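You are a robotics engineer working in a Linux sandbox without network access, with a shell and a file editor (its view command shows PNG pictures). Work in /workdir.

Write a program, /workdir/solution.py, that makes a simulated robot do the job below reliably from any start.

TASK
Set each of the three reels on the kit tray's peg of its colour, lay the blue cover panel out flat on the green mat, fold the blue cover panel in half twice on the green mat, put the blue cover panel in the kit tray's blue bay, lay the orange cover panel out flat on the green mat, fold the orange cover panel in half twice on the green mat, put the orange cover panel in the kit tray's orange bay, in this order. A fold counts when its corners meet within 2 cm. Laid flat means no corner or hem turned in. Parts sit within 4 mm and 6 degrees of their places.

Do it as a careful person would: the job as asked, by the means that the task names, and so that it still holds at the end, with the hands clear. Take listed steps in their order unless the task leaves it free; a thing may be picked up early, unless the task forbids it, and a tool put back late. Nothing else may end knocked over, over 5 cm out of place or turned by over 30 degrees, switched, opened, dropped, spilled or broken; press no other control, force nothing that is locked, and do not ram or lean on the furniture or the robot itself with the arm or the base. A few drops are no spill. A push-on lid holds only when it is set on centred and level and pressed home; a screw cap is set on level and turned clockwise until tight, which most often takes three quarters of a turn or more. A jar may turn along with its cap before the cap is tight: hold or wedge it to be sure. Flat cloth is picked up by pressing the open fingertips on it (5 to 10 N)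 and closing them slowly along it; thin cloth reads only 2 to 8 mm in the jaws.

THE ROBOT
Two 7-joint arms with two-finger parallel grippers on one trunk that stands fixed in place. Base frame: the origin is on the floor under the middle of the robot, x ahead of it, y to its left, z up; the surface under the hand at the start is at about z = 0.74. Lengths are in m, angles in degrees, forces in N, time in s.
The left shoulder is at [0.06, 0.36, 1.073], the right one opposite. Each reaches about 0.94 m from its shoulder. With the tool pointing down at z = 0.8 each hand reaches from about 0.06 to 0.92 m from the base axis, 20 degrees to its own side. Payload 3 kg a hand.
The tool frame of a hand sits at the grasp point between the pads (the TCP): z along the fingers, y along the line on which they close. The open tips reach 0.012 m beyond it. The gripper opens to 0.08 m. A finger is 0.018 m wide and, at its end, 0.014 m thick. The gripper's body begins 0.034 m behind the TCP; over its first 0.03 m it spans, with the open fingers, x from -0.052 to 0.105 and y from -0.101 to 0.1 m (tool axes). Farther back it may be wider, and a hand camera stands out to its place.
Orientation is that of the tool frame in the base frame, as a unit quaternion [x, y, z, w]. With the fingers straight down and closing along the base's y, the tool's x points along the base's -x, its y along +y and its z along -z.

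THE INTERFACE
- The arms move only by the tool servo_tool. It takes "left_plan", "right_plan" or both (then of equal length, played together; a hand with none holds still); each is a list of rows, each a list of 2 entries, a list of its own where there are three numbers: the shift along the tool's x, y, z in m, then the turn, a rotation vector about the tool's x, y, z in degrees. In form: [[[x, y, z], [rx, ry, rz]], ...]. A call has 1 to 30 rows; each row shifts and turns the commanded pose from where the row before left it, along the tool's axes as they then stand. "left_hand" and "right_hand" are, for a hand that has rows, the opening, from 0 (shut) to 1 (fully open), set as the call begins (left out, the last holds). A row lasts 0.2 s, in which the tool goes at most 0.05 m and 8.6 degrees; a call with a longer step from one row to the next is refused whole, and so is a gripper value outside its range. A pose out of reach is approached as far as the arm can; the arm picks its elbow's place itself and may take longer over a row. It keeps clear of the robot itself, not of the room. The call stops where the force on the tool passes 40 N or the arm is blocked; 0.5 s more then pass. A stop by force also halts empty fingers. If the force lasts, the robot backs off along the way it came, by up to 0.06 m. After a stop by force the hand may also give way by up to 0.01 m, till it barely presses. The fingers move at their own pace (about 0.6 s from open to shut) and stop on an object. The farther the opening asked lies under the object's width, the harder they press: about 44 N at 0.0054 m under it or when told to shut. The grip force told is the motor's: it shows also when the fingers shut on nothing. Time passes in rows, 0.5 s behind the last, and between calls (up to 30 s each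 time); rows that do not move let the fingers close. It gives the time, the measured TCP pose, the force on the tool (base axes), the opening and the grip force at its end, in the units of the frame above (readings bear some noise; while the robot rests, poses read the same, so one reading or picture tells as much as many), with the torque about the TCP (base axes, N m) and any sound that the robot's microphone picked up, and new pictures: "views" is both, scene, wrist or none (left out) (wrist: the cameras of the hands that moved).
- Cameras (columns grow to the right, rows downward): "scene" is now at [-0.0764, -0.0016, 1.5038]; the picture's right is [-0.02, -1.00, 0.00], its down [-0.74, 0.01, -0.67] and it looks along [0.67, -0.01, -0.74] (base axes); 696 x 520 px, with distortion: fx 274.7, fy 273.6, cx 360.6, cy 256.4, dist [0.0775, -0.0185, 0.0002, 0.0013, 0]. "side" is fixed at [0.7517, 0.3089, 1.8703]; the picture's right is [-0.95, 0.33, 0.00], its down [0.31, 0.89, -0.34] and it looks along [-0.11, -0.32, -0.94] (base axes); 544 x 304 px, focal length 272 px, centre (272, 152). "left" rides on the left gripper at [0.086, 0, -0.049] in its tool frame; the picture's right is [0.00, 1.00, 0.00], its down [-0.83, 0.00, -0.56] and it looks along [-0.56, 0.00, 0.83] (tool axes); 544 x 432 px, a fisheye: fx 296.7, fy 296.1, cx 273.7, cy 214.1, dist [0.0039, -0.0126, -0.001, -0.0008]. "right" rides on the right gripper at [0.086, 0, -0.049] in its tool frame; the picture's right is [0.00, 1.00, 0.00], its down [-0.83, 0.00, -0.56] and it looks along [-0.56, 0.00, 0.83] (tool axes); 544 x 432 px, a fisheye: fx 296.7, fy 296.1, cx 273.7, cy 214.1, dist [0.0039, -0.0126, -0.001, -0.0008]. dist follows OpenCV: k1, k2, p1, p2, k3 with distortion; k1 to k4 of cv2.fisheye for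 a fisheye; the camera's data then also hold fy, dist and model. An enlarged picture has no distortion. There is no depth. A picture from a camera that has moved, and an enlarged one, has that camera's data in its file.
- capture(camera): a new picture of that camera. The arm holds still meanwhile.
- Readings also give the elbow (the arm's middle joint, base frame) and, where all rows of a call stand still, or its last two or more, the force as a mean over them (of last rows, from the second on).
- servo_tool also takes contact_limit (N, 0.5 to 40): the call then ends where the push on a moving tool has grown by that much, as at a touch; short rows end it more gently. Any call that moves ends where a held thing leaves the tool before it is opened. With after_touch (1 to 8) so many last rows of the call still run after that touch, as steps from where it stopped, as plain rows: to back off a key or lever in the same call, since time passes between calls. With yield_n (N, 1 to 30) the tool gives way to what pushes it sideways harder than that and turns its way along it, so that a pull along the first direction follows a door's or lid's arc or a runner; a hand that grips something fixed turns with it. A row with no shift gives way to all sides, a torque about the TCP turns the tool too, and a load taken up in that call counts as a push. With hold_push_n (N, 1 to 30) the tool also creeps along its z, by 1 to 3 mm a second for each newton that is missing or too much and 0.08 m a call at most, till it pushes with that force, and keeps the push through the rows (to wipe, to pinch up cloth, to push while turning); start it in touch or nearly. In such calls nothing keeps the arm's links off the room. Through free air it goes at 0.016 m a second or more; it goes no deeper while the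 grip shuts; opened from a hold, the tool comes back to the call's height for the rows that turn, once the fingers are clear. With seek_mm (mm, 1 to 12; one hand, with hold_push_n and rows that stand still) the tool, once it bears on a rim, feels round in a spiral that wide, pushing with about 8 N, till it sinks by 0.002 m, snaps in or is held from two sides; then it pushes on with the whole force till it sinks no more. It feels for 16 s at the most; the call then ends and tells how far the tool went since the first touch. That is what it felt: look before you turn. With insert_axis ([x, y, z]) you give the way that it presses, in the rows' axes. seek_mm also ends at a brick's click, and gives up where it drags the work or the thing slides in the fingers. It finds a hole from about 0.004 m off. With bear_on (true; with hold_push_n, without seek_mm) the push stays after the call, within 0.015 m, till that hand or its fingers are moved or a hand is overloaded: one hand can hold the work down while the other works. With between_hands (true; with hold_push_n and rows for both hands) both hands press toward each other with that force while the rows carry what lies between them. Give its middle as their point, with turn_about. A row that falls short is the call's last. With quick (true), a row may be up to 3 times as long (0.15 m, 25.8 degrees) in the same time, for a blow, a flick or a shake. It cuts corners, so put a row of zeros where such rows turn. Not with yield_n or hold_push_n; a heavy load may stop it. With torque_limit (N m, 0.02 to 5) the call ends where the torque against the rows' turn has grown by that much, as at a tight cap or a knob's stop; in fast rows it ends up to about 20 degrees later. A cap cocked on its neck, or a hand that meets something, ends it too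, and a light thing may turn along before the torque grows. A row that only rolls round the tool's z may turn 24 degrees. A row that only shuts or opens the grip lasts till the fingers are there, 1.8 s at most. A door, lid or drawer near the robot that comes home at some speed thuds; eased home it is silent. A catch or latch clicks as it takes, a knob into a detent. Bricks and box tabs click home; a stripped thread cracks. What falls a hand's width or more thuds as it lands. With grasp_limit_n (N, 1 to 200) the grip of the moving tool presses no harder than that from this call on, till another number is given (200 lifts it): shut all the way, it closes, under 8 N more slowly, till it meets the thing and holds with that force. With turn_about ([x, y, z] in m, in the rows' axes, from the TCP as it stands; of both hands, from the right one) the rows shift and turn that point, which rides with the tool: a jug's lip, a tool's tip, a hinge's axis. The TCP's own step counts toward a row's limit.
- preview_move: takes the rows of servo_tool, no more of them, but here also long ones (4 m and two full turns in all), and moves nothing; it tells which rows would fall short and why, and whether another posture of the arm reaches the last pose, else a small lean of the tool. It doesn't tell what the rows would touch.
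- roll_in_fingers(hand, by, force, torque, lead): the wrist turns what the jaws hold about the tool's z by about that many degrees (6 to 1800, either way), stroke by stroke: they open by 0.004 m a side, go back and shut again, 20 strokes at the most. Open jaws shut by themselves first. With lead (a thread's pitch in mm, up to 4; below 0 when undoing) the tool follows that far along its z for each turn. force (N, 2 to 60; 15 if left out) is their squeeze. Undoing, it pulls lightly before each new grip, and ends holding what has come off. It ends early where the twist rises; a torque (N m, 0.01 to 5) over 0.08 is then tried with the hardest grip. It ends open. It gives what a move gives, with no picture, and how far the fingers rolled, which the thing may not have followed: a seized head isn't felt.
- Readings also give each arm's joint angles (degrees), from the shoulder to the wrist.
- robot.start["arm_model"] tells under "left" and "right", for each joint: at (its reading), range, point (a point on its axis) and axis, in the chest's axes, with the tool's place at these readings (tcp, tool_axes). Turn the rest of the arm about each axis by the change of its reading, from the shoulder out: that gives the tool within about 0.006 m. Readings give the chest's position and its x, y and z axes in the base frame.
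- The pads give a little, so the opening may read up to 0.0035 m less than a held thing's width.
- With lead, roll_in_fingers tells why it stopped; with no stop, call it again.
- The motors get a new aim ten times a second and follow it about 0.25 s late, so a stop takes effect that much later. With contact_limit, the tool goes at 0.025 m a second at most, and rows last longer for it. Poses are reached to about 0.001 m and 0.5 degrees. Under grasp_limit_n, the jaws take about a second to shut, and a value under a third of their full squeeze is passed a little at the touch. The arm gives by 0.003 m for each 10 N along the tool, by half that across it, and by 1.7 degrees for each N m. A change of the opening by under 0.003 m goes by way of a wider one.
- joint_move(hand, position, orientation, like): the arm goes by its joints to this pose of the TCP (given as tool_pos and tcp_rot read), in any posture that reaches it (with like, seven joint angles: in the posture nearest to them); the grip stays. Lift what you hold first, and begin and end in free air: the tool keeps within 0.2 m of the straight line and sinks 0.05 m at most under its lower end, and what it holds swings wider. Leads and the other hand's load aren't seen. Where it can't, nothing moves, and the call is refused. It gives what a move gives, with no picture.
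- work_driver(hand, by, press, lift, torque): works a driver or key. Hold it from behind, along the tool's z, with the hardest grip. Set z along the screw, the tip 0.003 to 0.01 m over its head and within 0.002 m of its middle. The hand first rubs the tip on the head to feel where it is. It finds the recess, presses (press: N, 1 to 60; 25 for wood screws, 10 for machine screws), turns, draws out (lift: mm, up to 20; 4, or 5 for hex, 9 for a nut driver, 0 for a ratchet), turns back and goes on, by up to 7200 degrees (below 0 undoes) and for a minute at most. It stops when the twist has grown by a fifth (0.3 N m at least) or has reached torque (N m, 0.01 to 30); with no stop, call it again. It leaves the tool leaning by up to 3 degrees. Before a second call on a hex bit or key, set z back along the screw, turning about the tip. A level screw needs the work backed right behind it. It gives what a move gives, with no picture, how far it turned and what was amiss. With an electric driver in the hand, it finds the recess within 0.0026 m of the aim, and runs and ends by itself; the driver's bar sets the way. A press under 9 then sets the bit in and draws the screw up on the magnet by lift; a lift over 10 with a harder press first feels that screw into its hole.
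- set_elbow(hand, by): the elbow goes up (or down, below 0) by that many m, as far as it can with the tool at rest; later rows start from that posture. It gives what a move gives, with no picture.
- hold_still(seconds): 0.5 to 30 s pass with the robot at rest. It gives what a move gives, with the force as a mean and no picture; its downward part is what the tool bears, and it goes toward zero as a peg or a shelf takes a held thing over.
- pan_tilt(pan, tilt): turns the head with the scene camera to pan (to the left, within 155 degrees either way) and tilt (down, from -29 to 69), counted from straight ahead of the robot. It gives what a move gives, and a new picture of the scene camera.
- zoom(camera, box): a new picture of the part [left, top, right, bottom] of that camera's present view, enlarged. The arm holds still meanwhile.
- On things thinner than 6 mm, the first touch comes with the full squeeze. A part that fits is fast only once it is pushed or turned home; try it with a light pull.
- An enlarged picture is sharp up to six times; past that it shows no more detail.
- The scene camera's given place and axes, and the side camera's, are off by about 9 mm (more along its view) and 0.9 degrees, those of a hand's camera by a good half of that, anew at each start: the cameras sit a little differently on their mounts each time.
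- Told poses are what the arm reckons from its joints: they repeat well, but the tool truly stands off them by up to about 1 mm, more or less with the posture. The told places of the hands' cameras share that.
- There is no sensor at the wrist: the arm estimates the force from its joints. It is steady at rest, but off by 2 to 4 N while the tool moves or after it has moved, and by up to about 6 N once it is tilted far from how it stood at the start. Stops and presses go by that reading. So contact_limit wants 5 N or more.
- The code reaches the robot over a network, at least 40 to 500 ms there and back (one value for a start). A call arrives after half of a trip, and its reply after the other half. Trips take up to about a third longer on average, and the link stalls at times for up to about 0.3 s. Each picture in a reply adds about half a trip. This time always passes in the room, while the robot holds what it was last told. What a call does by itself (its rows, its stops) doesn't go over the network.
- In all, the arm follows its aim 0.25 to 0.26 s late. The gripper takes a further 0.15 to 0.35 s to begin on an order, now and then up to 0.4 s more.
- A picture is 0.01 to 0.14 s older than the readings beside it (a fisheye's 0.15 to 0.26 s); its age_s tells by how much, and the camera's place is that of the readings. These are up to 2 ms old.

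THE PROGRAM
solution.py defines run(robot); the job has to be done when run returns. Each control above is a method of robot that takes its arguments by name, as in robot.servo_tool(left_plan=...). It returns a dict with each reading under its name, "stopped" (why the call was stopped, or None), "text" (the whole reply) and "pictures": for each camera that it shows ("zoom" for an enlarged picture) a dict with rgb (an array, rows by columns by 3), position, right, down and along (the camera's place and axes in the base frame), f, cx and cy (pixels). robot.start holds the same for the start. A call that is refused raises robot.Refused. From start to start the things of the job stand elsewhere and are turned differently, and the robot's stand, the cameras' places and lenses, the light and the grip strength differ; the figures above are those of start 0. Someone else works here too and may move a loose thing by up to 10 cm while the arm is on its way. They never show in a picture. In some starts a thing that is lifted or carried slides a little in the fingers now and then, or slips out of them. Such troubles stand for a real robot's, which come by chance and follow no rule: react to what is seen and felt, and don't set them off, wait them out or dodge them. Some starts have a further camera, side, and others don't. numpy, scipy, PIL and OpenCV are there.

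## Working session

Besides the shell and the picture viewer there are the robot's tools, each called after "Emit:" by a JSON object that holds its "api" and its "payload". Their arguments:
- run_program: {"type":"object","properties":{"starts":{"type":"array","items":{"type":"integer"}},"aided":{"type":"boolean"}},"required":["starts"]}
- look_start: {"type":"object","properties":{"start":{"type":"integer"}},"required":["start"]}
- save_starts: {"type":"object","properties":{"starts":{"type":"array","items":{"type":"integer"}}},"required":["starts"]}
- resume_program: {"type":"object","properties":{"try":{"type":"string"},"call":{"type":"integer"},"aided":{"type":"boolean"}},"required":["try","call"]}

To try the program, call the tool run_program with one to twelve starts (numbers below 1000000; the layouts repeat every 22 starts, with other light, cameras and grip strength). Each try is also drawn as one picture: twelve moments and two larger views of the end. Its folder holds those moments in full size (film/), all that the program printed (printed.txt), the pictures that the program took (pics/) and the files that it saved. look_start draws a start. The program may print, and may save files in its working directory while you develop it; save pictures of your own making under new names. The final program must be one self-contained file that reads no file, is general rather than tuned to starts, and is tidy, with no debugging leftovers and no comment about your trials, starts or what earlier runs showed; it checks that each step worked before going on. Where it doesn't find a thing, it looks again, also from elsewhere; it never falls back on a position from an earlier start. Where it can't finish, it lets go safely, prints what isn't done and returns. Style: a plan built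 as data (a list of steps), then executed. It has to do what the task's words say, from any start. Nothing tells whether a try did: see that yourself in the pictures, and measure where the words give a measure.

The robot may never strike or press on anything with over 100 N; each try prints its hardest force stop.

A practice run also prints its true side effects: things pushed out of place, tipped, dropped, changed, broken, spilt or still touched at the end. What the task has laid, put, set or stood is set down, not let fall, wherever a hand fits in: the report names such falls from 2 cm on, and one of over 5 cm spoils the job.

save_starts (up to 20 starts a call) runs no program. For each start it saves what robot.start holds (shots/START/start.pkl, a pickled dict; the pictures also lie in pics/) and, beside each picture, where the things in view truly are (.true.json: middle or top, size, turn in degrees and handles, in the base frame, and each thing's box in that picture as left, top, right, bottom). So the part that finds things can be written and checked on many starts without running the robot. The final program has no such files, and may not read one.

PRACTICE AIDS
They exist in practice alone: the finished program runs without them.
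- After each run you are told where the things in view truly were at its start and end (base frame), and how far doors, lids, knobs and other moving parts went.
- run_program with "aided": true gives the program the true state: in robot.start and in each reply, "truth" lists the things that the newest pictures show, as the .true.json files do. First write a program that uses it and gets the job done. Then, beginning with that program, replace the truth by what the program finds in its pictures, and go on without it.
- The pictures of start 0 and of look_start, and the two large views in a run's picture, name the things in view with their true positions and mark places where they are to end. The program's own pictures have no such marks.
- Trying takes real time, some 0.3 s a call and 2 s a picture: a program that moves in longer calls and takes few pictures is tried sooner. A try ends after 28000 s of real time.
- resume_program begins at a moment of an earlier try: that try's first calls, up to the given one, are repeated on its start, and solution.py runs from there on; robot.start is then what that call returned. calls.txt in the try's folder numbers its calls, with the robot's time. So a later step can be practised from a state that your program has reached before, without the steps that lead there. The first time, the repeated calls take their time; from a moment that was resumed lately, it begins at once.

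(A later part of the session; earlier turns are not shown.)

Emit:
{"api": "run_program", "payload": {"starts": [0,1,2,5,6,9,10,12,15,16,18,19], "aided": true}}

```text
start 0: the program ran to its end; ended at 248 s after 147 calls; force stops 0; side effects: none; picture: runs/063_start0/film.png
truly, at the start (base frame, m): kit tray middle [0.657, -0.388, 0.775], turned 120.0 degrees; orange thread reel middle [0.601, -0.057, 0.767], turned 143.0 degrees; blue thread reel middle [0.888, -0.082, 0.765], turned -56.0 degrees; elastic reel middle [0.875, 0.017, 0.757], turned 139.0 degrees; blue cover panel middle [0.517, 0.331, 0.74], its own corners [[0.384, 0.517, 0.737], [0.377, 0.177, 0.711], [0.642, 0.15, 0.742], [0.664, 0.491, 0.741]], 100% lying open; green mat top [0.59, 0.015, 0.742], turned -90.0 degrees; kit tray's blue bay top [0.757, -0.331, 0.744], turned 120.0 degrees; orange cover panel middle [0.797, 0.333, 0.741], its own corners [[0.959, 0.171, 0.74], [0.925, 0.51, 0.74], [0.644, 0.49, 0.743], [0.678, 0.152, 0.742]], 100% lying open; kit tray's orange bay top [0.557, -0.446, 0.744], turned 120.0 degrees
truly, at the end (base frame, m): kit tray middle [0.657, -0.388, 0.775], turned 120.0 degrees; orange thread reel middle [0.619, -0.321, 0.791], turned 143.0 degrees; blue thread reel middle [0.696, -0.456, 0.791], turned -48.0 degrees; elastic reel middle [0.658, -0.388, 0.783], turned 140.0 degrees; blue cover panel middle [0.594, 0.014, 0.744], its own corners [[0.436, 0.157, 0.742], [0.455, -0.146, 0.742], [0.736, -0.148, 0.742], [0.706, 0.192, 0.744]], 96% lying open; green mat top [0.59, 0.015, 0.742], turned -90.0 degrees; kit tray's blue bay top [0.757, -0.331, 0.744], turned 120.0 degrees; orange cover panel middle [0.871, 0.404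, 0.74], its own corners [[1.021, 0.231, 0.74], [1.01, 0.573, 0.74], [0.728, 0.571, 0.741], [0.741, 0.231, 0.74]], 100% lying open; kit tray's orange bay top [0.557, -0.446, 0.744], turned 120.0 degrees
truly, parts that move: top grey cabinet drawer slides from 0 (shut) to 315 (open) mm: 0 at the start, 0 to 0 on the way, 0 at the end
lay the blue panel out flat on the mat: the blue panel does not lie open
lay the blue panel out flat on the mat: the blue panel does not lie open

start 1: the program ran to its end; ended at 181 s after 121 calls; force stops 0; side effects: none; picture: runs/063_start1/film.png
truly, at the start (base frame, m): kit tray middle [0.573, -0.367, 0.777], turned -100.0 degrees; orange thread reel middle [0.483, 0.008, 0.767], turned 112.0 degrees; blue thread reel middle [0.779, -0.116, 0.765], turned -84.0 degrees; elastic reel middle [0.687, -0.154, 0.757], turned 28.0 degrees; blue cover panel middle [0.36, 0.196, 0.739], its own corners [[0.226, 0.366, 0.705], [0.232, 0.026, 0.718], [0.503, 0.03, 0.742], [0.488, 0.371, 0.742]], 100% lying open; green mat top [0.44, -0.135, 0.742], turned -90.0 degrees; kit tray's blue bay top [0.459, -0.348, 0.746], turned -100.0 degrees; orange cover panel middle [0.593, 0.208, 0.741], its own corners [[0.777, 0.072, 0.74], [0.693, 0.402, 0.74], [0.418, 0.341, 0.743], [0.502, 0.011, 0.742]], 100% lying open; kit tray's orange bay top [0.687, -0.386, 0.745], turned -100.0 degrees
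truly, at the end (base frame, m): kit tray middle [0.574, -0.498, 0.775], turned -99.0 degrees; orange thread reel middle [0.563, -0.575, 0.791], turned 106.0 degrees; blue thread reel middle [0.586, -0.42, 0.791], turned -83.0 degrees; elastic reel middle [0.574, -0.497, 0.783], turned 61.0 degrees; blue cover panel middle [0.439, -0.057, 0.743], its own corners [[0.289, 0.027, 0.743], [0.298, 0.023, 0.742], [0.579, 0.024, 0.742], [0.571, 0.024, 0.745]], 53% lying open; green mat top [0.44, -0.135, 0.742], turned -90.0 degrees; kit tray's blue bay top [0.46, -0.48, 0.744], turned -99.0 degrees; orange cover panel middle [0.72, 0.255, 0.74], its own corners [[0.871, 0.083, 0.74], [0.86, 0.424, 0.74], [0.577, 0.422, 0.741], [0.589, 0.082, 0.74]], 100% lying open; kit tray's orange bay top [0.688, -0.516, 0.744], turned -99.0 degrees
truly, parts that move: top grey cabinet drawer slides from 0 (shut) to 315 (open) mm: 0 at the start, 0 to 0 on the way, 0 at the end
lay the blue panel out flat on the mat: the right hand fell short of [4.78000e-01 1.71000e-01 8.60000e-01 1.82883e+02 0.00000e+00 0.00000e+00]
fold the blue panel in half again: the left hand fell short of [ 5.67e-01  5.60e-02  8.65e-01 -9.00e+01  0.00e+00  2.00e+00]

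start 2: the program ran to its end; ended at 169 s after 116 calls; force stops 2, the hardest at 40 N; side effects: none; picture: runs/063_start2/film.png
truly, at the start (base frame, m): kit tray middle [0.556, -0.322, 0.775], turned 68.0 degrees; orange thread reel middle [0.707, -0.012, 0.765], turned -157.0 degrees; blue thread reel middle [0.518, 0.053, 0.767], turned -137.0 degrees; elastic reel middle [0.524, -0.054, 0.759], turned 80.0 degrees; blue cover panel middle [0.36, 0.404, 0.739], its own corners [[0.219, 0.562, 0.695], [0.236, 0.224, 0.735], [0.516, 0.25, 0.744], [0.473, 0.589, 0.741]], 100% lying open; green mat top [0.44, 0.065, 0.742], turned -90.0 degrees; kit tray's blue bay top [0.663, -0.365, 0.744], turned 68.0 degrees; orange cover panel middle [0.611, 0.384, 0.741], its own corners [[0.788, 0.239, 0.74], [0.721, 0.573, 0.74], [0.443, 0.525, 0.742], [0.511, 0.191, 0.742]], 100% lying open; kit tray's orange bay top [0.449, -0.279, 0.744], turned 68.0 degrees
truly, at the end (base frame, m): kit tray middle [0.556, -0.322, 0.775], turned 68.0 degrees; orange thread reel middle [0.585, -0.25, 0.791], turned -162.0 degrees; blue thread reel middle [0.527, -0.394, 0.791], turned -141.0 degrees; elastic reel middle [0.556, -0.323, 0.783], turned 85.0 degrees; blue cover panel middle [0.445, 0.063, 0.742], its own corners [[0.296, 0.237, 0.742], [0.303, -0.102, 0.742], [0.585, -0.105, 0.742], [0.578, 0.234, 0.743]], 100% lying open; green mat top [0.44, 0.065, 0.742], turned -90.0 degrees; kit tray's blue bay top [0.663, -0.365, 0.744], turned 68.0 degrees; orange cover panel middle [0.72, 0.454, 0.74], its own corners [[0.872, 0.281, 0.74], [0.86, 0.622, 0.74], [0.578, 0.621, 0.741], [0.59, 0.279, 0.74]], 100% lying open; kit tray's orange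 bay top [0.449, -0.279, 0.744], turned 68.0 degrees
truly, parts that move: top grey cabinet drawer slides from 0 (shut) to 315 (open) mm: 0 at the start, 0 to 0 on the way, 0 at the end
fold the blue panel in half: the fingers did not get hold of the cloth
fold the blue panel in half: the fingers did not get hold of the cloth

start 5: the program ran to its end; ended at 336 s after 227 calls; force stops 0; side effects: none; picture: runs/063_start5/film.png
truly, at the start (base frame, m): kit tray middle [0.591, -0.384, 0.775], turned 96.0 degrees; orange thread reel middle [0.84, -0.034, 0.765], turned -39.0 degrees; blue thread reel middle [0.811, -0.141, 0.765], turned -64.0 degrees; elastic reel middle [0.573, -0.107, 0.759], turned 40.0 degrees; blue cover panel middle [0.472, 0.314, 0.74], its own corners [[0.322, 0.482, 0.723], [0.337, 0.142, 0.737], [0.618, 0.15, 0.744], [0.598, 0.491, 0.741]], 100% lying open; green mat top [0.54, -0.035, 0.742], turned -90.0 degrees; kit tray's blue bay top [0.706, -0.372, 0.744], turned 96.0 degrees; orange cover panel middle [0.741, 0.312, 0.741], its own corners [[0.843, 0.107, 0.74], [0.92, 0.439, 0.74], [0.647, 0.51, 0.741], [0.57, 0.178, 0.741]], 100% lying open; kit tray's orange bay top [0.476, -0.396, 0.744], turned 96.0 degrees
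truly, at the end (base frame, m): kit tray middle [0.591, -0.384, 0.775], turned 96.0 degrees; orange thread reel middle [0.583, -0.307, 0.791], turned -40.0 degrees; blue thread reel middle [0.599, -0.461, 0.791], turned -60.0 degrees; elastic reel middle [0.591, -0.385, 0.783], turned 32.0 degrees; blue cover panel middle [0.712, -0.378, 0.752], its own corners [[0.63, -0.332, 0.745], [0.648, -0.328, 0.744], [0.652, -0.307, 0.745], [0.649, -0.304, 0.744]], 25% lying open; green mat top [0.54, -0.035, 0.742], turned -90.0 degrees; kit tray's blue bay top [0.706, -0.372, 0.744], turned 96.0 degrees; orange cover panel middle [0.544, -0.044, 0.745], its own corners [[0.679, -0.209, 0.742], [0.665, 0.131, 0.742], [0.386, 0.097, 0.743], [0.48, -0.13, 0.748]], 89% lying open; kit tray's orange bay top [0.476, -0.396, 0.744], turned 96.0 degrees
truly, parts that move: top grey cabinet drawer slides from 0 (shut) to 315 (open) mm: 0 at the start, 0 to 0 on the way, 0 at the end
set reel 1 of 3 on its peg: the hand met something on its way to the black reel
lay the orange panel out flat on the mat: the orange panel does not lie open
lay the orange panel out flat on the mat: the orange panel does not lie open

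start 6: the program ran to its end; ended at 121 s after 87 calls; force stops 0; side effects: none; picture: runs/063_start6/film.png
truly, at the start (base frame, m): kit tray middle [0.602, -0.413, 0.775], turned -95.0 degrees; orange thread reel middle [0.634, -0.15, 0.765], turned 151.0 degrees; blue thread reel middle [0.659, -0.08, 0.765], turned -173.0 degrees; elastic reel middle [0.727, 0.016, 0.757], turned 134.0 degrees; blue cover panel middle [0.361, 0.309, 0.739], its own corners [[0.219, 0.458, 0.688], [0.246, 0.123, 0.738], [0.524, 0.163, 0.74], [0.465, 0.499, 0.741]], 100% lying open; green mat top [0.44, -0.035, 0.742], turned -90.0 degrees; kit tray's blue bay top [0.487, -0.403, 0.744], turned -95.0 degrees; orange cover panel middle [0.625, 0.292, 0.741], its own corners [[0.743, 0.096, 0.74], [0.793, 0.433, 0.74], [0.515, 0.482, 0.741], [0.466, 0.145, 0.742]], 100% lying open; kit tray's orange bay top [0.717, -0.423, 0.744], turned -95.0 degrees
truly, at the end (base frame, m): kit tray middle [0.6, -0.413, 0.775], turned -95.0 degrees; orange thread reel middle [0.593, -0.492, 0.791], turned 156.0 degrees; blue thread reel middle [0.607, -0.336, 0.791], turned -172.0 degrees; elastic reel middle [0.6, -0.413, 0.783], turned 139.0 degrees; blue cover panel middle [0.361, 0.309, 0.739], its own corners [[0.22, 0.458, 0.688], [0.246, 0.123, 0.738], [0.524, 0.163, 0.74], [0.465, 0.499, 0.741]], 100% lying open; green mat top [0.44, -0.035, 0.742], turned -90.0 degrees; kit tray's blue bay top [0.485, -0.403, 0.744], turned -95.0 degrees; orange cover panel middle [0.721, 0.354, 0.74], its own corners [[0.871, 0.181, 0.74], [0.861, 0.522, 0.74], [0.579, 0.521, 0.741], [0.59, 0.18, 0.74]], 100% lying open; kit tray's orange bay top [0.715, -0.423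, 0.744], turned -95.0 degrees
truly, parts that move: top grey cabinet drawer slides from 0 (shut) to 315 (open) mm: 0 at the start, 0 to 0 on the way, 0 at the end
set reel 3 of 3 on its peg: a move was stopped in row 14 (right hand): the held thing left the tool; the commanded pose is now the measured one
lay the blue panel out flat on the mat: the right hand fell short of [  0.476   0.27    0.86  191.798   0.      0.   ]
lay the blue panel out flat on the mat: the right hand fell short of [  0.476   0.271   0.86  191.493   0.      0.   ]

start 9: the program ran to its end; ended at 279 s after 153 calls; force stops 0; side effects: none; picture: runs/063_start9/film.png
truly, at the start (base frame, m): kit tray middle [0.647, -0.317, 0.776], turned -132.0 degrees; orange thread reel middle [0.7, 0.163, 0.765], turned 152.0 degrees; blue thread reel middle [0.532, 0.018, 0.767], turned -61.0 degrees; elastic reel middle [0.765, 0.017, 0.757], turned 91.0 degrees; blue cover panel middle [0.421, 0.371, 0.74], its own corners [[0.292, 0.561, 0.74], [0.277, 0.222, 0.71], [0.54, 0.187, 0.744], [0.571, 0.527, 0.741]], 100% lying open; green mat top [0.49, 0.015, 0.742], turned -90.0 degrees; kit tray's blue bay top [0.561, -0.239, 0.746], turned -132.0 degrees; orange cover panel middle [0.69, 0.361, 0.741], its own corners [[0.771, 0.148, 0.74], [0.878, 0.472, 0.74], [0.612, 0.566, 0.741], [0.51, 0.24, 0.741]], 100% lying open; kit tray's orange bay top [0.732, -0.394, 0.745], turned -132.0 degrees
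truly, at the end (base frame, m): kit tray middle [0.654, -0.379, 0.775], turned -112.0 degrees; orange thread reel middle [0.625, -0.45, 0.791], turned 176.0 degrees; blue thread reel middle [0.685, -0.307, 0.791], turned -47.0 degrees; elastic reel middle [0.654, -0.379, 0.783], turned 114.0 degrees; blue cover panel middle [0.498, -0.038, 0.744], its own corners [[0.347, 0.046, 0.743], [0.359, 0.042, 0.742], [0.641, 0.034, 0.742], [0.629, 0.046, 0.744]], 51% lying open; green mat top [0.49, 0.015, 0.742], turned -90.0 degrees; kit tray's blue bay top [0.548, -0.335, 0.744], turned -112.0 degrees; orange cover panel middle [0.771, 0.405, 0.74], its own corners [[0.917, 0.229, 0.74], [0.914, 0.571, 0.74], [0.632, 0.574, 0.741], [0.637, 0.234, 0.74]], 100% lying open; kit tray's orange bay top [0.761, -0.423, 0.744], turned -112.0 degrees
truly, parts that move: top grey cabinet drawer slides from 0 (shut) to 315 (open) mm: 0 at the start, 0 to 0 on the way, 0 at the end
fold the blue panel in half again: the fingers did not get hold of the cloth

start 10: the program ran to its end; ended at 413 s after 276 calls; force stops 0; side effects: none; picture: runs/063_start10/film.png
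truly, at the start (base frame, m): kit tray middle [0.695, -0.374, 0.776], turned 92.0 degrees; orange thread reel middle [0.848, -0.078, 0.765], turned 99.0 degrees; blue thread reel middle [0.784, -0.01, 0.765], turned 16.0 degrees; elastic reel middle [0.612, -0.151, 0.759], turned 82.0 degrees; blue cover panel middle [0.507, 0.22, 0.739], its own corners [[0.377, 0.388, 0.7], [0.382, 0.048, 0.718], [0.653, 0.057, 0.742], [0.631, 0.397, 0.742]], 99% lying open; green mat top [0.59, -0.085, 0.742], turned -90.0 degrees; kit tray's blue bay top [0.81, -0.371, 0.745], turned 92.0 degrees; orange cover panel middle [0.757, 0.22, 0.741], its own corners [[0.924, 0.063, 0.74], [0.88, 0.401, 0.74], [0.599, 0.373, 0.743], [0.643, 0.035, 0.742]], 100% lying open; kit tray's orange bay top [0.579, -0.377, 0.745], turned 92.0 degrees
truly, at the end (base frame, m): kit tray middle [0.695, -0.415, 0.775], turned 92.0 degrees; orange thread reel middle [0.692, -0.337, 0.791], turned 115.0 degrees; blue thread reel middle [0.698, -0.493, 0.791], turned 17.0 degrees; elastic reel middle [0.696, -0.415, 0.783], turned 77.0 degrees; blue cover panel middle [0.594, -0.087, 0.743], its own corners [[0.44, 0.078, 0.742], [0.459, -0.255, 0.742], [0.739, -0.241, 0.742], [0.718, 0.085, 0.743]], 100% lying open; green mat top [0.59, -0.085, 0.742], turned -90.0 degrees; kit tray's blue bay top [0.81, -0.412, 0.744], turned 92.0 degrees; orange cover panel middle [0.87, 0.305, 0.74], its own corners [[1.019, 0.131, 0.74], [1.01, 0.473, 0.74], [0.728, 0.472, 0.741], [0.739, 0.132, 0.74]], 100% lying open; kit tray's orange bay top [0.58, -0.419, 0.744], turned 92.0 degrees
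truly, parts that move: top grey cabinet drawer slides from 0 (shut) to 315 (open) mm: 0 at the start, 0 to 0 on the way, 0 at the end
lay the blue panel out flat on the mat: the blue panel does not come onto the mat
lay the blue panel out flat on the mat: the blue panel does not come onto the mat

start 12: the program ran to its end; ended at 170 s after 111 calls; force stops 0; side effects: none; picture: runs/063_start12/film.png
truly, at the start (base frame, m): kit tray middle [0.639, -0.469, 0.775], turned -97.0 degrees; orange thread reel middle [0.749, -0.094, 0.765], turned 39.0 degrees; blue thread reel middle [0.598, -0.12, 0.767], turned 58.0 degrees; elastic reel middle [0.492, -0.195, 0.759], turned -102.0 degrees; blue cover panel middle [0.434, 0.261, 0.741], its own corners [[0.291, 0.44, 0.74], [0.288, 0.098, 0.738], [0.569, 0.088, 0.743], [0.572, 0.429, 0.74]], 100% lying open; green mat top [0.49, -0.085, 0.742], turned -90.0 degrees; kit tray's blue bay top [0.524, -0.455, 0.744], turned -97.0 degrees; orange cover panel middle [0.663, 0.282, 0.741], its own corners [[0.784, 0.087, 0.74], [0.828, 0.425, 0.74], [0.55, 0.47, 0.741], [0.506, 0.132, 0.741]], 100% lying open; kit tray's orange bay top [0.753, -0.483, 0.744], turned -97.0 degrees
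truly, at the end (base frame, m): kit tray middle [0.639, -0.469, 0.775], turned -97.0 degrees; orange thread reel middle [0.629, -0.548, 0.791], turned 41.0 degrees; blue thread reel middle [0.649, -0.393, 0.791], turned 58.0 degrees; elastic reel middle [0.638, -0.47, 0.783], turned -100.0 degrees; blue cover panel middle [0.489, -0.032, 0.743], its own corners [[0.34, 0.052, 0.743], [0.348, 0.048, 0.742], [0.63, 0.049, 0.742], [0.622, 0.049, 0.743]], 53% lying open; green mat top [0.49, -0.085, 0.742], turned -90.0 degrees; kit tray's blue bay top [0.524, -0.455, 0.744], turned -97.0 degrees; orange cover panel middle [0.772, 0.305, 0.74], its own corners [[0.923, 0.132, 0.74], [0.912, 0.473, 0.74], [0.629, 0.471, 0.741], [0.641, 0.131, 0.74]], 100% lying open; kit tray's orange bay top [0.753, -0.483, 0.744], turned -97.0 degrees
truly, parts that move: top grey cabinet drawer slides from 0 (shut) to 315 (open) mm: 0 at the start, 0 to 0 on the way, 0 at the end
fold the blue panel in half again: the left hand fell short of [ 6.180e-01  2.600e-02  7.570e-01 -9.079e+01  0.000e+00  2.000e+00]

start 15: the program crashed; ended at 170 s after 85 calls; force stops 0; side effects: none; picture: runs/063_start15/film.png
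truly, at the start (base frame, m): kit tray middle [0.496, -0.183, 0.777], turned -173.0 degrees; orange thread reel middle [0.796, 0.03, 0.765], turned -173.0 degrees; blue thread reel middle [0.691, -0.184, 0.765], turned 1.0 degrees; elastic reel middle [0.761, -0.151, 0.757], turned 135.0 degrees; blue cover panel middle [0.415, 0.367, 0.739], its own corners [[0.269, 0.511, 0.688], [0.305, 0.177, 0.74], [0.583, 0.226, 0.74], [0.514, 0.56, 0.741]], 100% lying open; green mat top [0.49, 0.015, 0.742], turned -90.0 degrees; kit tray's blue bay top [0.481, -0.069, 0.747], turned -173.0 degrees; orange cover panel middle [0.656, 0.342, 0.741], its own corners [[0.824, 0.187, 0.74], [0.777, 0.524, 0.74], [0.497, 0.493, 0.742], [0.544, 0.156, 0.742]], 100% lying open; kit tray's orange bay top [0.511, -0.298, 0.745], turned -173.0 degrees
truly, at the end (base frame, m): kit tray middle [0.495, -0.184, 0.777], turned -173.0 degrees; orange thread reel middle [0.417, -0.193, 0.793], turned -179.0 degrees; blue thread reel middle [0.573, -0.174, 0.793], turned -158.0 degrees; elastic reel middle [0.495, -0.183, 0.785], turned 141.0 degrees; blue cover panel middle [0.415, 0.367, 0.739], its own corners [[0.269, 0.511, 0.688], [0.305, 0.177, 0.74], [0.583, 0.226, 0.74], [0.514, 0.56, 0.741]], 100% lying open; green mat top [0.49, 0.015, 0.742], turned -90.0 degrees; kit tray's blue bay top [0.481, -0.069, 0.747], turned -173.0 degrees; orange cover panel middle [0.656, 0.342, 0.741], its own corners [[0.824, 0.187, 0.74], [0.777, 0.524, 0.74], [0.497, 0.493, 0.742], [0.544, 0.156, 0.742]], 100% lying open; kit tray's orange bay top [0.509, -0.298, 0.745], turned -173.0 degrees
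set reel 3 of 3 on its peg: a move was stopped in row 5 (right hand): the arm was blocked (forearm on something outside); the commanded pose is now the measured one
make room on the mat: a move was stopped in row 2 (right hand): the arm was blocked (forearm on something outside); the commanded pose is now the measured one
make room on the mat: a move was stopped in row 2 (right hand): the arm was blocked; the commanded pose is now the measured one
Traceback (most recent call last):
  File "solution.py", line 1208, in run
    bench.arms.park(); bench.eyes.head(*bench.table); trace('END',state('blue'),'|',state('orange'))
    ~~~~~~~~~~~~~~~^^
  File "solution.py", line 228, in park
    self.travel(goals, jaws=0.08)
    ~~~~~~~~~~~^^^^^^^^^^^^^^^^^^
  File "solution.py", line 220, in travel
    self.move({hand: [q, q] for hand, q in goals.items()}, step=0.08, turn=16.0, quick=True, **options)
    ~~~~~~~~~^^^^^^^^^^^^^^^^^^^^^^^^^^^^^^^^^^^^^^^^^^^^^^^^^^^^^^^^^^^^^^^^^^^^^^^^^^^^^^^^^^^^^^^^^^
  File "solution.py", line 1196, in _move2
    try: _move(self,goals,**k)
         ~~~~~^^^^^^^^^^^^^^^^
  File "solution.py", line 183, in move
    raise Trouble('a move was ' + stopped)
<run_path>.Trouble: a move was stopped in row 6 (right hand): the arm was blocked (forearm on something outside); the commanded pose is now the measured one

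start 16: the program ran to its end; ended at 359 s after 218 calls; force stops 0; side effects: none; picture: runs/063_start16/film.png
truly, at the start (base frame, m): kit tray middle [0.586, -0.357, 0.775], turned -98.0 degrees; orange thread reel middle [0.76, -0.068, 0.765], turned 114.0 degrees; blue thread reel middle [0.618, -0.146, 0.767], turned -35.0 degrees; elastic reel middle [0.561, 0.019, 0.759], turned -138.0 degrees; blue cover panel middle [0.42, 0.382, 0.74], its own corners [[0.272, 0.552, 0.722], [0.284, 0.211, 0.736], [0.565, 0.217, 0.74], [0.548, 0.558, 0.741]], 100% lying open; green mat top [0.49, 0.015, 0.742], turned -90.0 degrees; kit tray's blue bay top [0.472, -0.34, 0.744], turned -98.0 degrees; orange cover panel middle [0.637, 0.272, 0.741], its own corners [[0.771, 0.086, 0.74], [0.792, 0.427, 0.74], [0.511, 0.452, 0.742], [0.491, 0.112, 0.742]], 100% lying open; kit tray's orange bay top [0.7, -0.374, 0.744], turned -98.0 degrees
truly, at the end (base frame, m): kit tray middle [0.586, -0.357, 0.775], turned -98.0 degrees; orange thread reel middle [0.575, -0.434, 0.791], turned 113.0 degrees; blue thread reel middle [0.597, -0.281, 0.791], turned -34.0 degrees; elastic reel middle [0.585, -0.357, 0.783], turned -143.0 degrees; blue cover panel middle [0.479, -0.009, 0.748], its own corners [[0.356, 0.163, 0.742], [0.411, -0.104, 0.743], [0.56, -0.076, 0.742], [0.608, 0.141, 0.743]], 75% lying open; green mat top [0.49, 0.015, 0.742], turned -90.0 degrees; kit tray's blue bay top [0.472, -0.34, 0.744], turned -98.0 degrees; orange cover panel middle [0.771, 0.406, 0.74], its own corners [[0.92, 0.232, 0.74], [0.913, 0.573, 0.74], [0.631, 0.574, 0.741], [0.638, 0.235, 0.74]], 100% lying open; kit tray's orange bay top [0.7, -0.374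, 0.744], turned -98.0 degrees
truly, parts that move: top grey cabinet drawer slides from 0 (shut) to 315 (open) mm: 0 at the start, 0 to 0 on the way, 0 at the end
set reel 2 of 3 on its peg: a move was stopped in row 10 (right hand): the held thing left the tool; the commanded pose is now the measured one
lay the blue panel out flat on the mat: the blue panel does not come onto the mat
lay the blue panel out flat on the mat: the blue panel does not lie open

start 18: the program crashed; ended at 199 s after 135 calls; force stops 0; side effects: none; picture: runs/063_start18/film.png
truly, at the start (base frame, m): kit tray middle [0.573, -0.461, 0.775], turned 93.0 degrees; orange thread reel middle [0.721, -0.237, 0.765], turned -95.0 degrees; blue thread reel middle [0.789, -0.08, 0.765], turned 156.0 degrees; elastic reel middle [0.707, -0.064, 0.757], turned -94.0 degrees; blue cover panel middle [0.401, 0.231, 0.738], its own corners [[0.272, 0.398, 0.693], [0.281, 0.058, 0.713], [0.547, 0.068, 0.742], [0.524, 0.409, 0.741]], 98% lying open; green mat top [0.49, -0.085, 0.742], turned -90.0 degrees; kit tray's blue bay top [0.688, -0.454, 0.744], turned 93.0 degrees; orange cover panel middle [0.664, 0.266, 0.741], its own corners [[0.789, 0.074, 0.74], [0.827, 0.413, 0.74], [0.548, 0.452, 0.741], [0.51, 0.113, 0.743]], 100% lying open; kit tray's orange bay top [0.458, -0.467, 0.744], turned 93.0 degrees
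truly, at the end (base frame, m): kit tray middle [0.573, -0.462, 0.775], turned 93.0 degrees; orange thread reel middle [0.568, -0.385, 0.791], turned -102.0 degrees; blue thread reel middle [0.577, -0.54, 0.791], turned 154.0 degrees; elastic reel middle [0.573, -0.463, 0.783], turned 5.0 degrees; blue cover panel middle [0.488, -0.032, 0.743], its own corners [[0.34, 0.053, 0.743], [0.347, 0.048, 0.742], [0.629, 0.046, 0.742], [0.622, 0.044, 0.745]], 52% lying open; green mat top [0.49, -0.085, 0.742], turned -90.0 degrees; kit tray's blue bay top [0.688, -0.455, 0.744], turned 93.0 degrees; orange cover panel middle [0.77, 0.305, 0.74], its own corners [[0.92, 0.131, 0.74], [0.912, 0.472, 0.74], [0.63, 0.473, 0.741], [0.638, 0.132, 0.74]], 100% lying open; kit tray's orange bay top [0.457, -0.469, 0.744], turned 93.0 degrees
truly, parts that move: top grey cabinet drawer slides from 0 (shut) to 315 (open) mm: 0 at the start, 0 to 0 on the way, 0 at the end
fold the blue panel in half again: the fingers did not get hold of the cloth
Traceback (most recent call last):
  File "solution.py", line 1208, in run
    bench.arms.park(); bench.eyes.head(*bench.table); trace('END',state('blue'),'|',state('orange'))
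    ~~~~~~~~~~~~~~~^^
  File "solution.py", line 228, in park
    self.travel(goals, jaws=0.08)
    ~~~~~~~~~~~^^^^^^^^^^^^^^^^^^
  File "solution.py", line 220, in travel
    self.move({hand: [q, q] for hand, q in goals.items()}, step=0.08, turn=16.0, quick=True, **options)
    ~~~~~~~~~^^^^^^^^^^^^^^^^^^^^^^^^^^^^^^^^^^^^^^^^^^^^^^^^^^^^^^^^^^^^^^^^^^^^^^^^^^^^^^^^^^^^^^^^^^
  File "solution.py", line 1196, in _move2
    try: _move(self,goals,**k)
         ~~~~~^^^^^^^^^^^^^^^^
  File "solution.py", line 186, in move
    raise Trouble(f'the {hand} hand fell short of {np.round(way[-1], 3)}')
<run_path>.Trouble: the right hand fell short of [ 0.53  -0.406  1.17  70.     0.     0.   ]

start 19: the program crashed; ended at 215 s after 143 calls; force stops 1, the hardest at 40 N; side effects: none; picture: runs/063_start19/film.png
truly, at the start (base frame, m): kit tray middle [0.617, -0.355, 0.776], turned 16.0 degrees; orange thread reel middle [0.778, -0.089, 0.765], turned 7.0 degrees; blue thread reel middle [0.846, -0.058, 0.765], turned 23.0 degrees; elastic reel middle [0.588, -0.005, 0.759], turned 12.0 degrees; blue cover panel middle [0.473, 0.31, 0.74], its own corners [[0.321, 0.467, 0.709], [0.349, 0.13, 0.738], [0.629, 0.156, 0.743], [0.587, 0.495, 0.74]], 100% lying open; green mat top [0.54, -0.035, 0.742], turned -90.0 degrees; kit tray's blue bay top [0.648, -0.466, 0.745], turned 16.0 degrees; orange cover panel middle [0.703, 0.349, 0.741], its own corners [[0.872, 0.194, 0.74], [0.823, 0.532, 0.74], [0.543, 0.499, 0.742], [0.592, 0.162, 0.743]], 100% lying open; kit tray's orange bay top [0.586, -0.244, 0.746], turned 16.0 degrees
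truly, at the end (base frame, m): kit tray middle [0.659, -0.416, 0.775], turned 72.0 degrees; orange thread reel middle [0.683, -0.343, 0.791], turned 58.0 degrees; blue thread reel middle [0.634, -0.491, 0.791], turned 73.0 degrees; elastic reel middle [0.659, -0.416, 0.783], turned 65.0 degrees; blue cover panel middle [0.552, -0.058, 0.744], its own corners [[0.41, 0.02, 0.743], [0.396, 0.011, 0.743], [0.674, 0.041, 0.742], [0.691, 0.011, 0.743]], 55% lying open; green mat top [0.54, -0.035, 0.742], turned -90.0 degrees; kit tray's blue bay top [0.768, -0.452, 0.744], turned 72.0 degrees; orange cover panel middle [0.822, 0.354, 0.74], its own corners [[0.974, 0.183, 0.74], [0.96, 0.524, 0.74], [0.678, 0.519, 0.741], [0.692, 0.18, 0.74]], 100% lying open; kit tray's orange bay top [0.549, -0.38, 0.744], turned 72.0 degrees
fold the blue panel in half again: the fingers did not get hold of the cloth
Traceback (most recent call last):
  File "solution.py", line 1208, in run
    bench.arms.park(); bench.eyes.head(*bench.table); trace('END',state('blue'),'|',state('orange'))
    ~~~~~~~~~~~~~~~^^
  File "solution.py", line 228, in park
    self.travel(goals, jaws=0.08)
    ~~~~~~~~~~~^^^^^^^^^^^^^^^^^^
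  File "solution.py", line 220, in travel
    self.move({hand: [q, q] for hand, q in goals.items()}, step=0.08, turn=16.0, quick=True, **options)
    ~~~~~~~~~^^^^^^^^^^^^^^^^^^^^^^^^^^^^^^^^^^^^^^^^^^^^^^^^^^^^^^^^^^^^^^^^^^^^^^^^^^^^^^^^^^^^^^^^^^
  File "solution.py", line 1196, in _move2
    try: _move(self,goals,**k)
         ~~~~~^^^^^^^^^^^^^^^^
  File "solution.py", line 186, in move
    raise Trouble(f'the {hand} hand fell short of {np.round(way[-1], 3)}')
<run_path>.Trouble: the right hand fell short of [ 0.53  -0.356  1.17  70.     0.     0.   ]
```

```bash
cd /workdir && for s in 1 6 15 18 12; do echo "== $s"; grep -E "MOVE|elbow |STOP|peel|SHORT" runs/063_start$s/trace.txt | grep -v "it sank" | cut -c1-560 | head -12; done
```

```text
== 1
[82 t114 w202] SHORT _move2 proached as far as the arm can: row 9 (row 9: the arm would meet the other arm; short by 0.05 m and 8.0 degrees) right joints allow a turn about the tool's z of: [40.0, -110.0] chest position: [-0.0, 
[82 t114 w202] MOVE the right hand fell short of [4.78000e-01 1.71000e-01 8.60000e-01 1.82883e+02 0.00000e+00 0.00000e+00] r:40,262,139 y175 r0.64 F-2 w80.1 time_s: 113.7 left_tool_pos: [0.5296, 0.1866, 1.17] left_tcp_rot: [0.573, 0.82, -0.001, 0.0] left_ft_force: [1.7, 0.0, -1.5] left_moment: [-0.09, 0.24, -0.02] left_gripper_width: 0.0801 left_grasp_force: 0.0 left_joint angles: [7.4, -11.3, 11.8, 116.4, 2.5, 74.7, -51.6] left_elbow: [0.075, 0.3411, 1.3989] right_tool_pos: [0.4814, 0.1264, 0.8807] right_tcp_rot: [0.999, -0.044, -0.002, 0.003] right_ft_
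[106 t151 w267] elbow left -0.05 [0.307, 0.2401, 1.25]
[116 t174 w327] elbow left 0.20 [0.088, 0.3751, 1.3979]
[119 t178 w332] SHORT _move2 proached as far as the arm can: row 1 (row 1: the arm would meet the other arm; short by 0.052 m and 3.0 degrees) right_tool_pos: [0.4693, -0.027, 0.9262] right_tcp_rot: [0.701, -0.701, 0.09, 0.095] r
[119 t178 w332] MOVE the left hand fell short of [ 5.67e-01  5.60e-02  8.65e-01 -9.00e+01  0.00e+00  2.00e+00]  time_s: 178.0 left_tool_pos: [0.5309, 0.1783, 1.1571] left_tcp_rot: [0.579, 0.815, 0.001, 0.0] left_ft_force: [-0.1, 0.4, -1.1] left_moment: [-0.15, 0.07, -0.08] left_gripper_width: 0.0441 left_grasp_force: 0.0 left_joint angles: [-134.1, 11.1, 157.1, 117.4, -4.6, 72.9, -46.0] left_elbow: [0.093, 0.3731, 1.3981] left hand out of reach, approached as far as the arm can: row 1 (row 1: the arm would meet the other arm;  [([-134.1, 11.1, 157.1, 117
[119 t178 w332] peel TROUBLE the left hand fell short of [ 5.67e-01  5.60e-02  8.65e-01 -9.00e+01  0.00e+00  2.00e+00] 
== 6
[51 t72 w130] STOP _move2 row 14 (right hand): the held thing left the tool; the commanded pose r:198,-263,150 y86 r0.58 F1 w0.0
[51 t72 w130] MOVE a move was stopped in row 14 (right hand): the held thing left the tool; the commanded pose is now the measured one r:198,-263,150 y86 r0.58 F1 w0.0 time_s: 71.7 left_tool_pos: [0.5304, 0.3186, 1.1702] left_tcp_rot: [0.576, 0.818, 0.0, 0.001] left_ft_force: [-1.9, -1.3, 2.0] left_moment: [-0.2, -0.24, -0.12] left_gripper_width: 0.08 left_grasp_force: 0.1 left_joint angles: [13.9, -16.2, -8.0, 121.5, -2.2, 74.4, -63.5] left_elbow: [0.053, 0.3729, 1.3992] right_tool_pos: [0.6369, -0.2971, 0.8921] right_tcp_rot: [-0.684, 0.73, 0.001, 0.00
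[81 t113 w205] SHORT _move2 proached as far as the arm can: row 9 (row 9: the arm would meet the other arm; short by 0.058 m and 10.0 degrees) right joints allow a turn about the tool's z of: [260.0, -100.0] chest position: [0.0
[81 t113 w205] MOVE the right hand fell short of [  0.476   0.27    0.86  191.798   0.      0.   ] r:42,252,144 y182 r0.72 F-1 w80.0 time_s: 112.7 left_tool_pos: [0.5312, 0.2854, 1.1701] left_tcp_rot: [0.571, 0.821, -0.001, 0.0] left_ft_force: [1.1, 0.6, -0.1] left_moment: [-0.08, 0.1, 0.0] left_gripper_width: 0.08 left_grasp_force: 0.0 left_joint angles: [10.2, -15.1, -1.1, 120.5, -0.2, 74.7, -60.4] left_elbow: [0.0579, 0.362, 1.4] right_tool_pos: [0.4809, 0.2182, 0.8864] right_tcp_rot: [1.0, 0.016, -0.001, 0.002] right_ft_force: [1.1, 0.4, -0.8] [([36.
[85 t119 w214] SHORT _move2 proached as far as the arm can: row 9 (row 9: the arm would meet the other arm; short by 0.056 m and 10.0 degrees) right joints allow a turn about the tool's z of: [40.0, -100.0] chest position: [0.0,
[85 t119 w214] MOVE the right hand fell short of [  0.476   0.271   0.86  191.493   0.      0.   ] r:40,255,143 y182 r0.72 F1 w80.0 time_s: 118.7 left_tool_pos: [0.5309, 0.2856, 1.1702] left_tcp_rot: [0.57, 0.822, -0.001, 0.0] left_ft_force: [0.1, -0.6, 0.2] left_moment: [-0.07, -0.2, -0.07] left_gripper_width: 0.08 left_grasp_force: 0.0 left_joint angles: [10.2, -15.1, -1.1, 120.5, -0.2, 74.7, -60.4] left_elbow: [0.0569, 0.3619, 1.4] right_tool_pos: [0.479, 0.2206, 0.8846] right_tcp_rot: [1.0, 0.019, 0.0, 0.002] right_ft_force: [2.2, 1.8, 0.7] r [([36.8
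== 15
[29 t55 w95] elbow right 0.20 [0.0679, -0.4341, 1.3911]
[44 t81 w142] STOP _move2 row 5 (right hand): the arm was blocked (forearm on something outside 
[44 t81 w142] MOVE a move was stopped in row 5 (right hand): the arm was blocked (forearm on something outside); the commanded pose is now the measured one  time_s: 80.7 left_tool_pos: [0.5295, 0.3214, 1.1686] left_tcp_rot: [0.573, 0.82, -0.002, -0.001] left_ft_force: [2.1, -2.1, -0.2] left_moment: [0.44, 0.09, 0.14] left_gripper_width: 0.0801 left_grasp_force: 0.1 left_joint angles: [9.1, -16.2, -3.9, 121.7, -1.1, 74.7, -64.2] left_elbow: [0.052, 0.367, 1.3991] right_tool_pos: [0.5283, -0.2917, 1.1437] right_tcp_rot: [-0.529, 0.848, -0.001, 0.006] right
[77 t159 w284] STOP _move2 row 2 (right hand): the arm was blocked (forearm on something outside r:134,-293,21 y97 r0.57 F0 w2.9
[77 t159 w284] MOVE a move was stopped in row 2 (right hand): the arm was blocked (forearm on something outside); the commanded pose is now the measured one r:134,-293,21 y97 r0.57 F0 w2.9 time_s: 159.0 left_tool_pos: [0.5293, 0.3207, 1.1693] left_tcp_rot: [0.573, 0.82, -0.002, -0.001] left_ft_force: [2.2, -2.2, -0.9] left_moment: [0.19, 0.14, 0.05] left_gripper_width: 0.0801 left_grasp_force: 0.0 left_joint angles: [9.2, -16.1, -3.9, 121.6, -1.0, 74.7, -64.1] left_elbow: [0.052, 0.367, 1.3991] right_tool_pos: [0.624, -0.279, 0.7629] right_tcp_rot: [0.74
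[79 t162 w288] STOP lift row 2 (right hand): the arm was blocked; the commanded pose is now th r:133,-293,22 y97 r0.57 F-0 w23.0
[80 t163 w289] STOP lift row 2 (right hand): the arm was blocked; the commanded pose is now th r:132,-292,24 y97 r0.57 F0 w23.0
[81 t164 w290] STOP _move2 row 2 (right hand): the arm was blocked; the commanded pose is now th r:131,-291,26 y97 r0.57 F0 w62.9
[81 t164 w290] MOVE a move was stopped in row 2 (right hand): the arm was blocked; the commanded pose is now the measured one r:131,-291,26 y97 r0.57 F0 w62.9 time_s: 164.5 left_tool_pos: [0.5294, 0.3197, 1.1694] left_tcp_rot: [0.573, 0.82, -0.002, -0.001] left_ft_force: [2.4, -1.9, 0.4] left_moment: [0.4, 0.18, 0.0] left_gripper_width: 0.0801 left_grasp_force: 0.0 left_joint angles: [9.2, -16.1, -3.8, 121.6, -1.0, 74.7, -64.1] left_elbow: [0.052, 0.367, 1.3991] right_tool_pos: [0.621, -0.2769, 0.7683] right_tcp_rot: [0.748, -0.663, 0.0, 0.001] right_ft_
[83 t167 w292] STOP lift row 2 (right hand): the arm was blocked; the commanded pose is now th r:130,-290,28 y97 r0.57 F-0 w80.1
[85 t170 w296] STOP _move2 row 6 (right hand): the arm was blocked (forearm on something outside 
[85 t170 w296] MOVE a move was stopped in row 6 (right hand): the arm was blocked (forearm on something outside); the commanded pose is now the measured one  time_s: 170.1 left_tool_pos: [0.5302, 0.3203, 1.1684] left_tcp_rot: [0.573, 0.82, -0.002, -0.001] left_ft_force: [0.9, -2.2, 0.1] left_moment: [0.47, -0.08, 0.12] left_gripper_width: 0.0801 left_grasp_force: 0.1 left_joint angles: [9.2, -16.1, -3.8, 121.5, -1.0, 74.7, -64.1] left_elbow: [0.052, 0.367, 1.3991] right_tool_pos: [0.5477, -0.2968, 1.1146] right_tcp_rot: [-0.61, 0.792, -0.004, 0.006] righ
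== 18
[82 t114 w189] elbow left -0.08 [0.285, 0.5191, 1.248]
[88 t124 w205] elbow left 0.20 [0.0797, 0.4049, 1.3958]
[102 t145 w248] elbow left -0.04 [0.03, 0.0881, 1.2509]
[115 t174 w312] elbow right 0.20 [0.2658, -0.3388, 1.3259]
[128 t191 w363] peel TROUBLE the fingers did not get hold of the cloth l:121,116,17 y-91 r0.64 F-0 w0.0 r:125,-23,19 y90 r0.61 F2 w1.6
[135 t199 w385] MOVE the right hand fell short of [ 0.53  -0.406  1.17  70.     0.     0.   ]  time_s: 199.4 left_tool_pos: [0.5304, 0.2338, 1.1702] left_tcp_rot: [0.572, 0.82, -0.002, -0.001] left_ft_force: [-0.2, 0.3, 1.2] left_moment: [-0.07, -0.08, 0.11] left_gripper_width: 0.0799 left_grasp_force: 0.1 left_joint angles: [-32.3, -18.5, 41.5, 118.3, 12.6, 76.3, -65.1] left_elbow: [0.0539, 0.2921, 1.392] right_tool_pos: [0.5225, -0.3946, 1.1783] right_tcp_rot: [-0.545, 0.838, 0.005, -0.02] right_ft_force: [0 [([-32.3, -18.5, 41.5, 118.3, 12.6, 76.3, -6
== 12
[89 t129 w242] elbow left -0.05 [0.3239, 0.286, 1.2511]
[99 t154 w303] elbow left 0.20 [0.087, 0.4119, 1.3939]
[103 t160 w310] elbow right 0.20 [0.2738, -0.3672, 1.3191]
[105 t163 w313] SHORT _move2 proached as far as the arm can: row 1 (row 1: the arm would meet the other arm; short by 0.008 m and 0.0 degrees) right_tool_pos: [0.624, -0.111, 0.7647] right_tcp_rot: [-0.682, 0.695, 0.173, 0.147] r
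[105 t163 w313] MOVE the left hand fell short of [ 6.180e-01  2.600e-02  7.570e-01 -9.079e+01  0.000e+00  2.000e+00] l:128,112,28 y-91 r0.65 F0 w44.1 r:134,-25,23 y89 r0.62 F1 w43.7 time_s: 162.6 left_tool_pos: [0.6178, 0.0257, 0.7696] left_tcp_rot: [0.712, 0.702, -0.012, -0.011] left_ft_force: [-1.6, 1.2, 0.5] left_moment: [-0.08, -0.1, -0.17] left_gripper_width: 0.0441 left_grasp_force: 0.1 left_joint angles: [-134.0, -45.5, 163.8, 100.1, 20.4, 38.9, -72.8] left_elbow: [0.272, 0.174, 1.238] left hand out of reach, approached as far as the arm can: row 
[105 t163 w313] peel TROUBLE the left hand fell short of [ 6.180e-01  2.600e-02  7.570e-01 -9.079e+01  0.000e+00  2.000e+00] l:128,112,28 y-91 r0.65 F0 w44.1 r:134,-25,23 y89 r0.62 F1 w43.7
```

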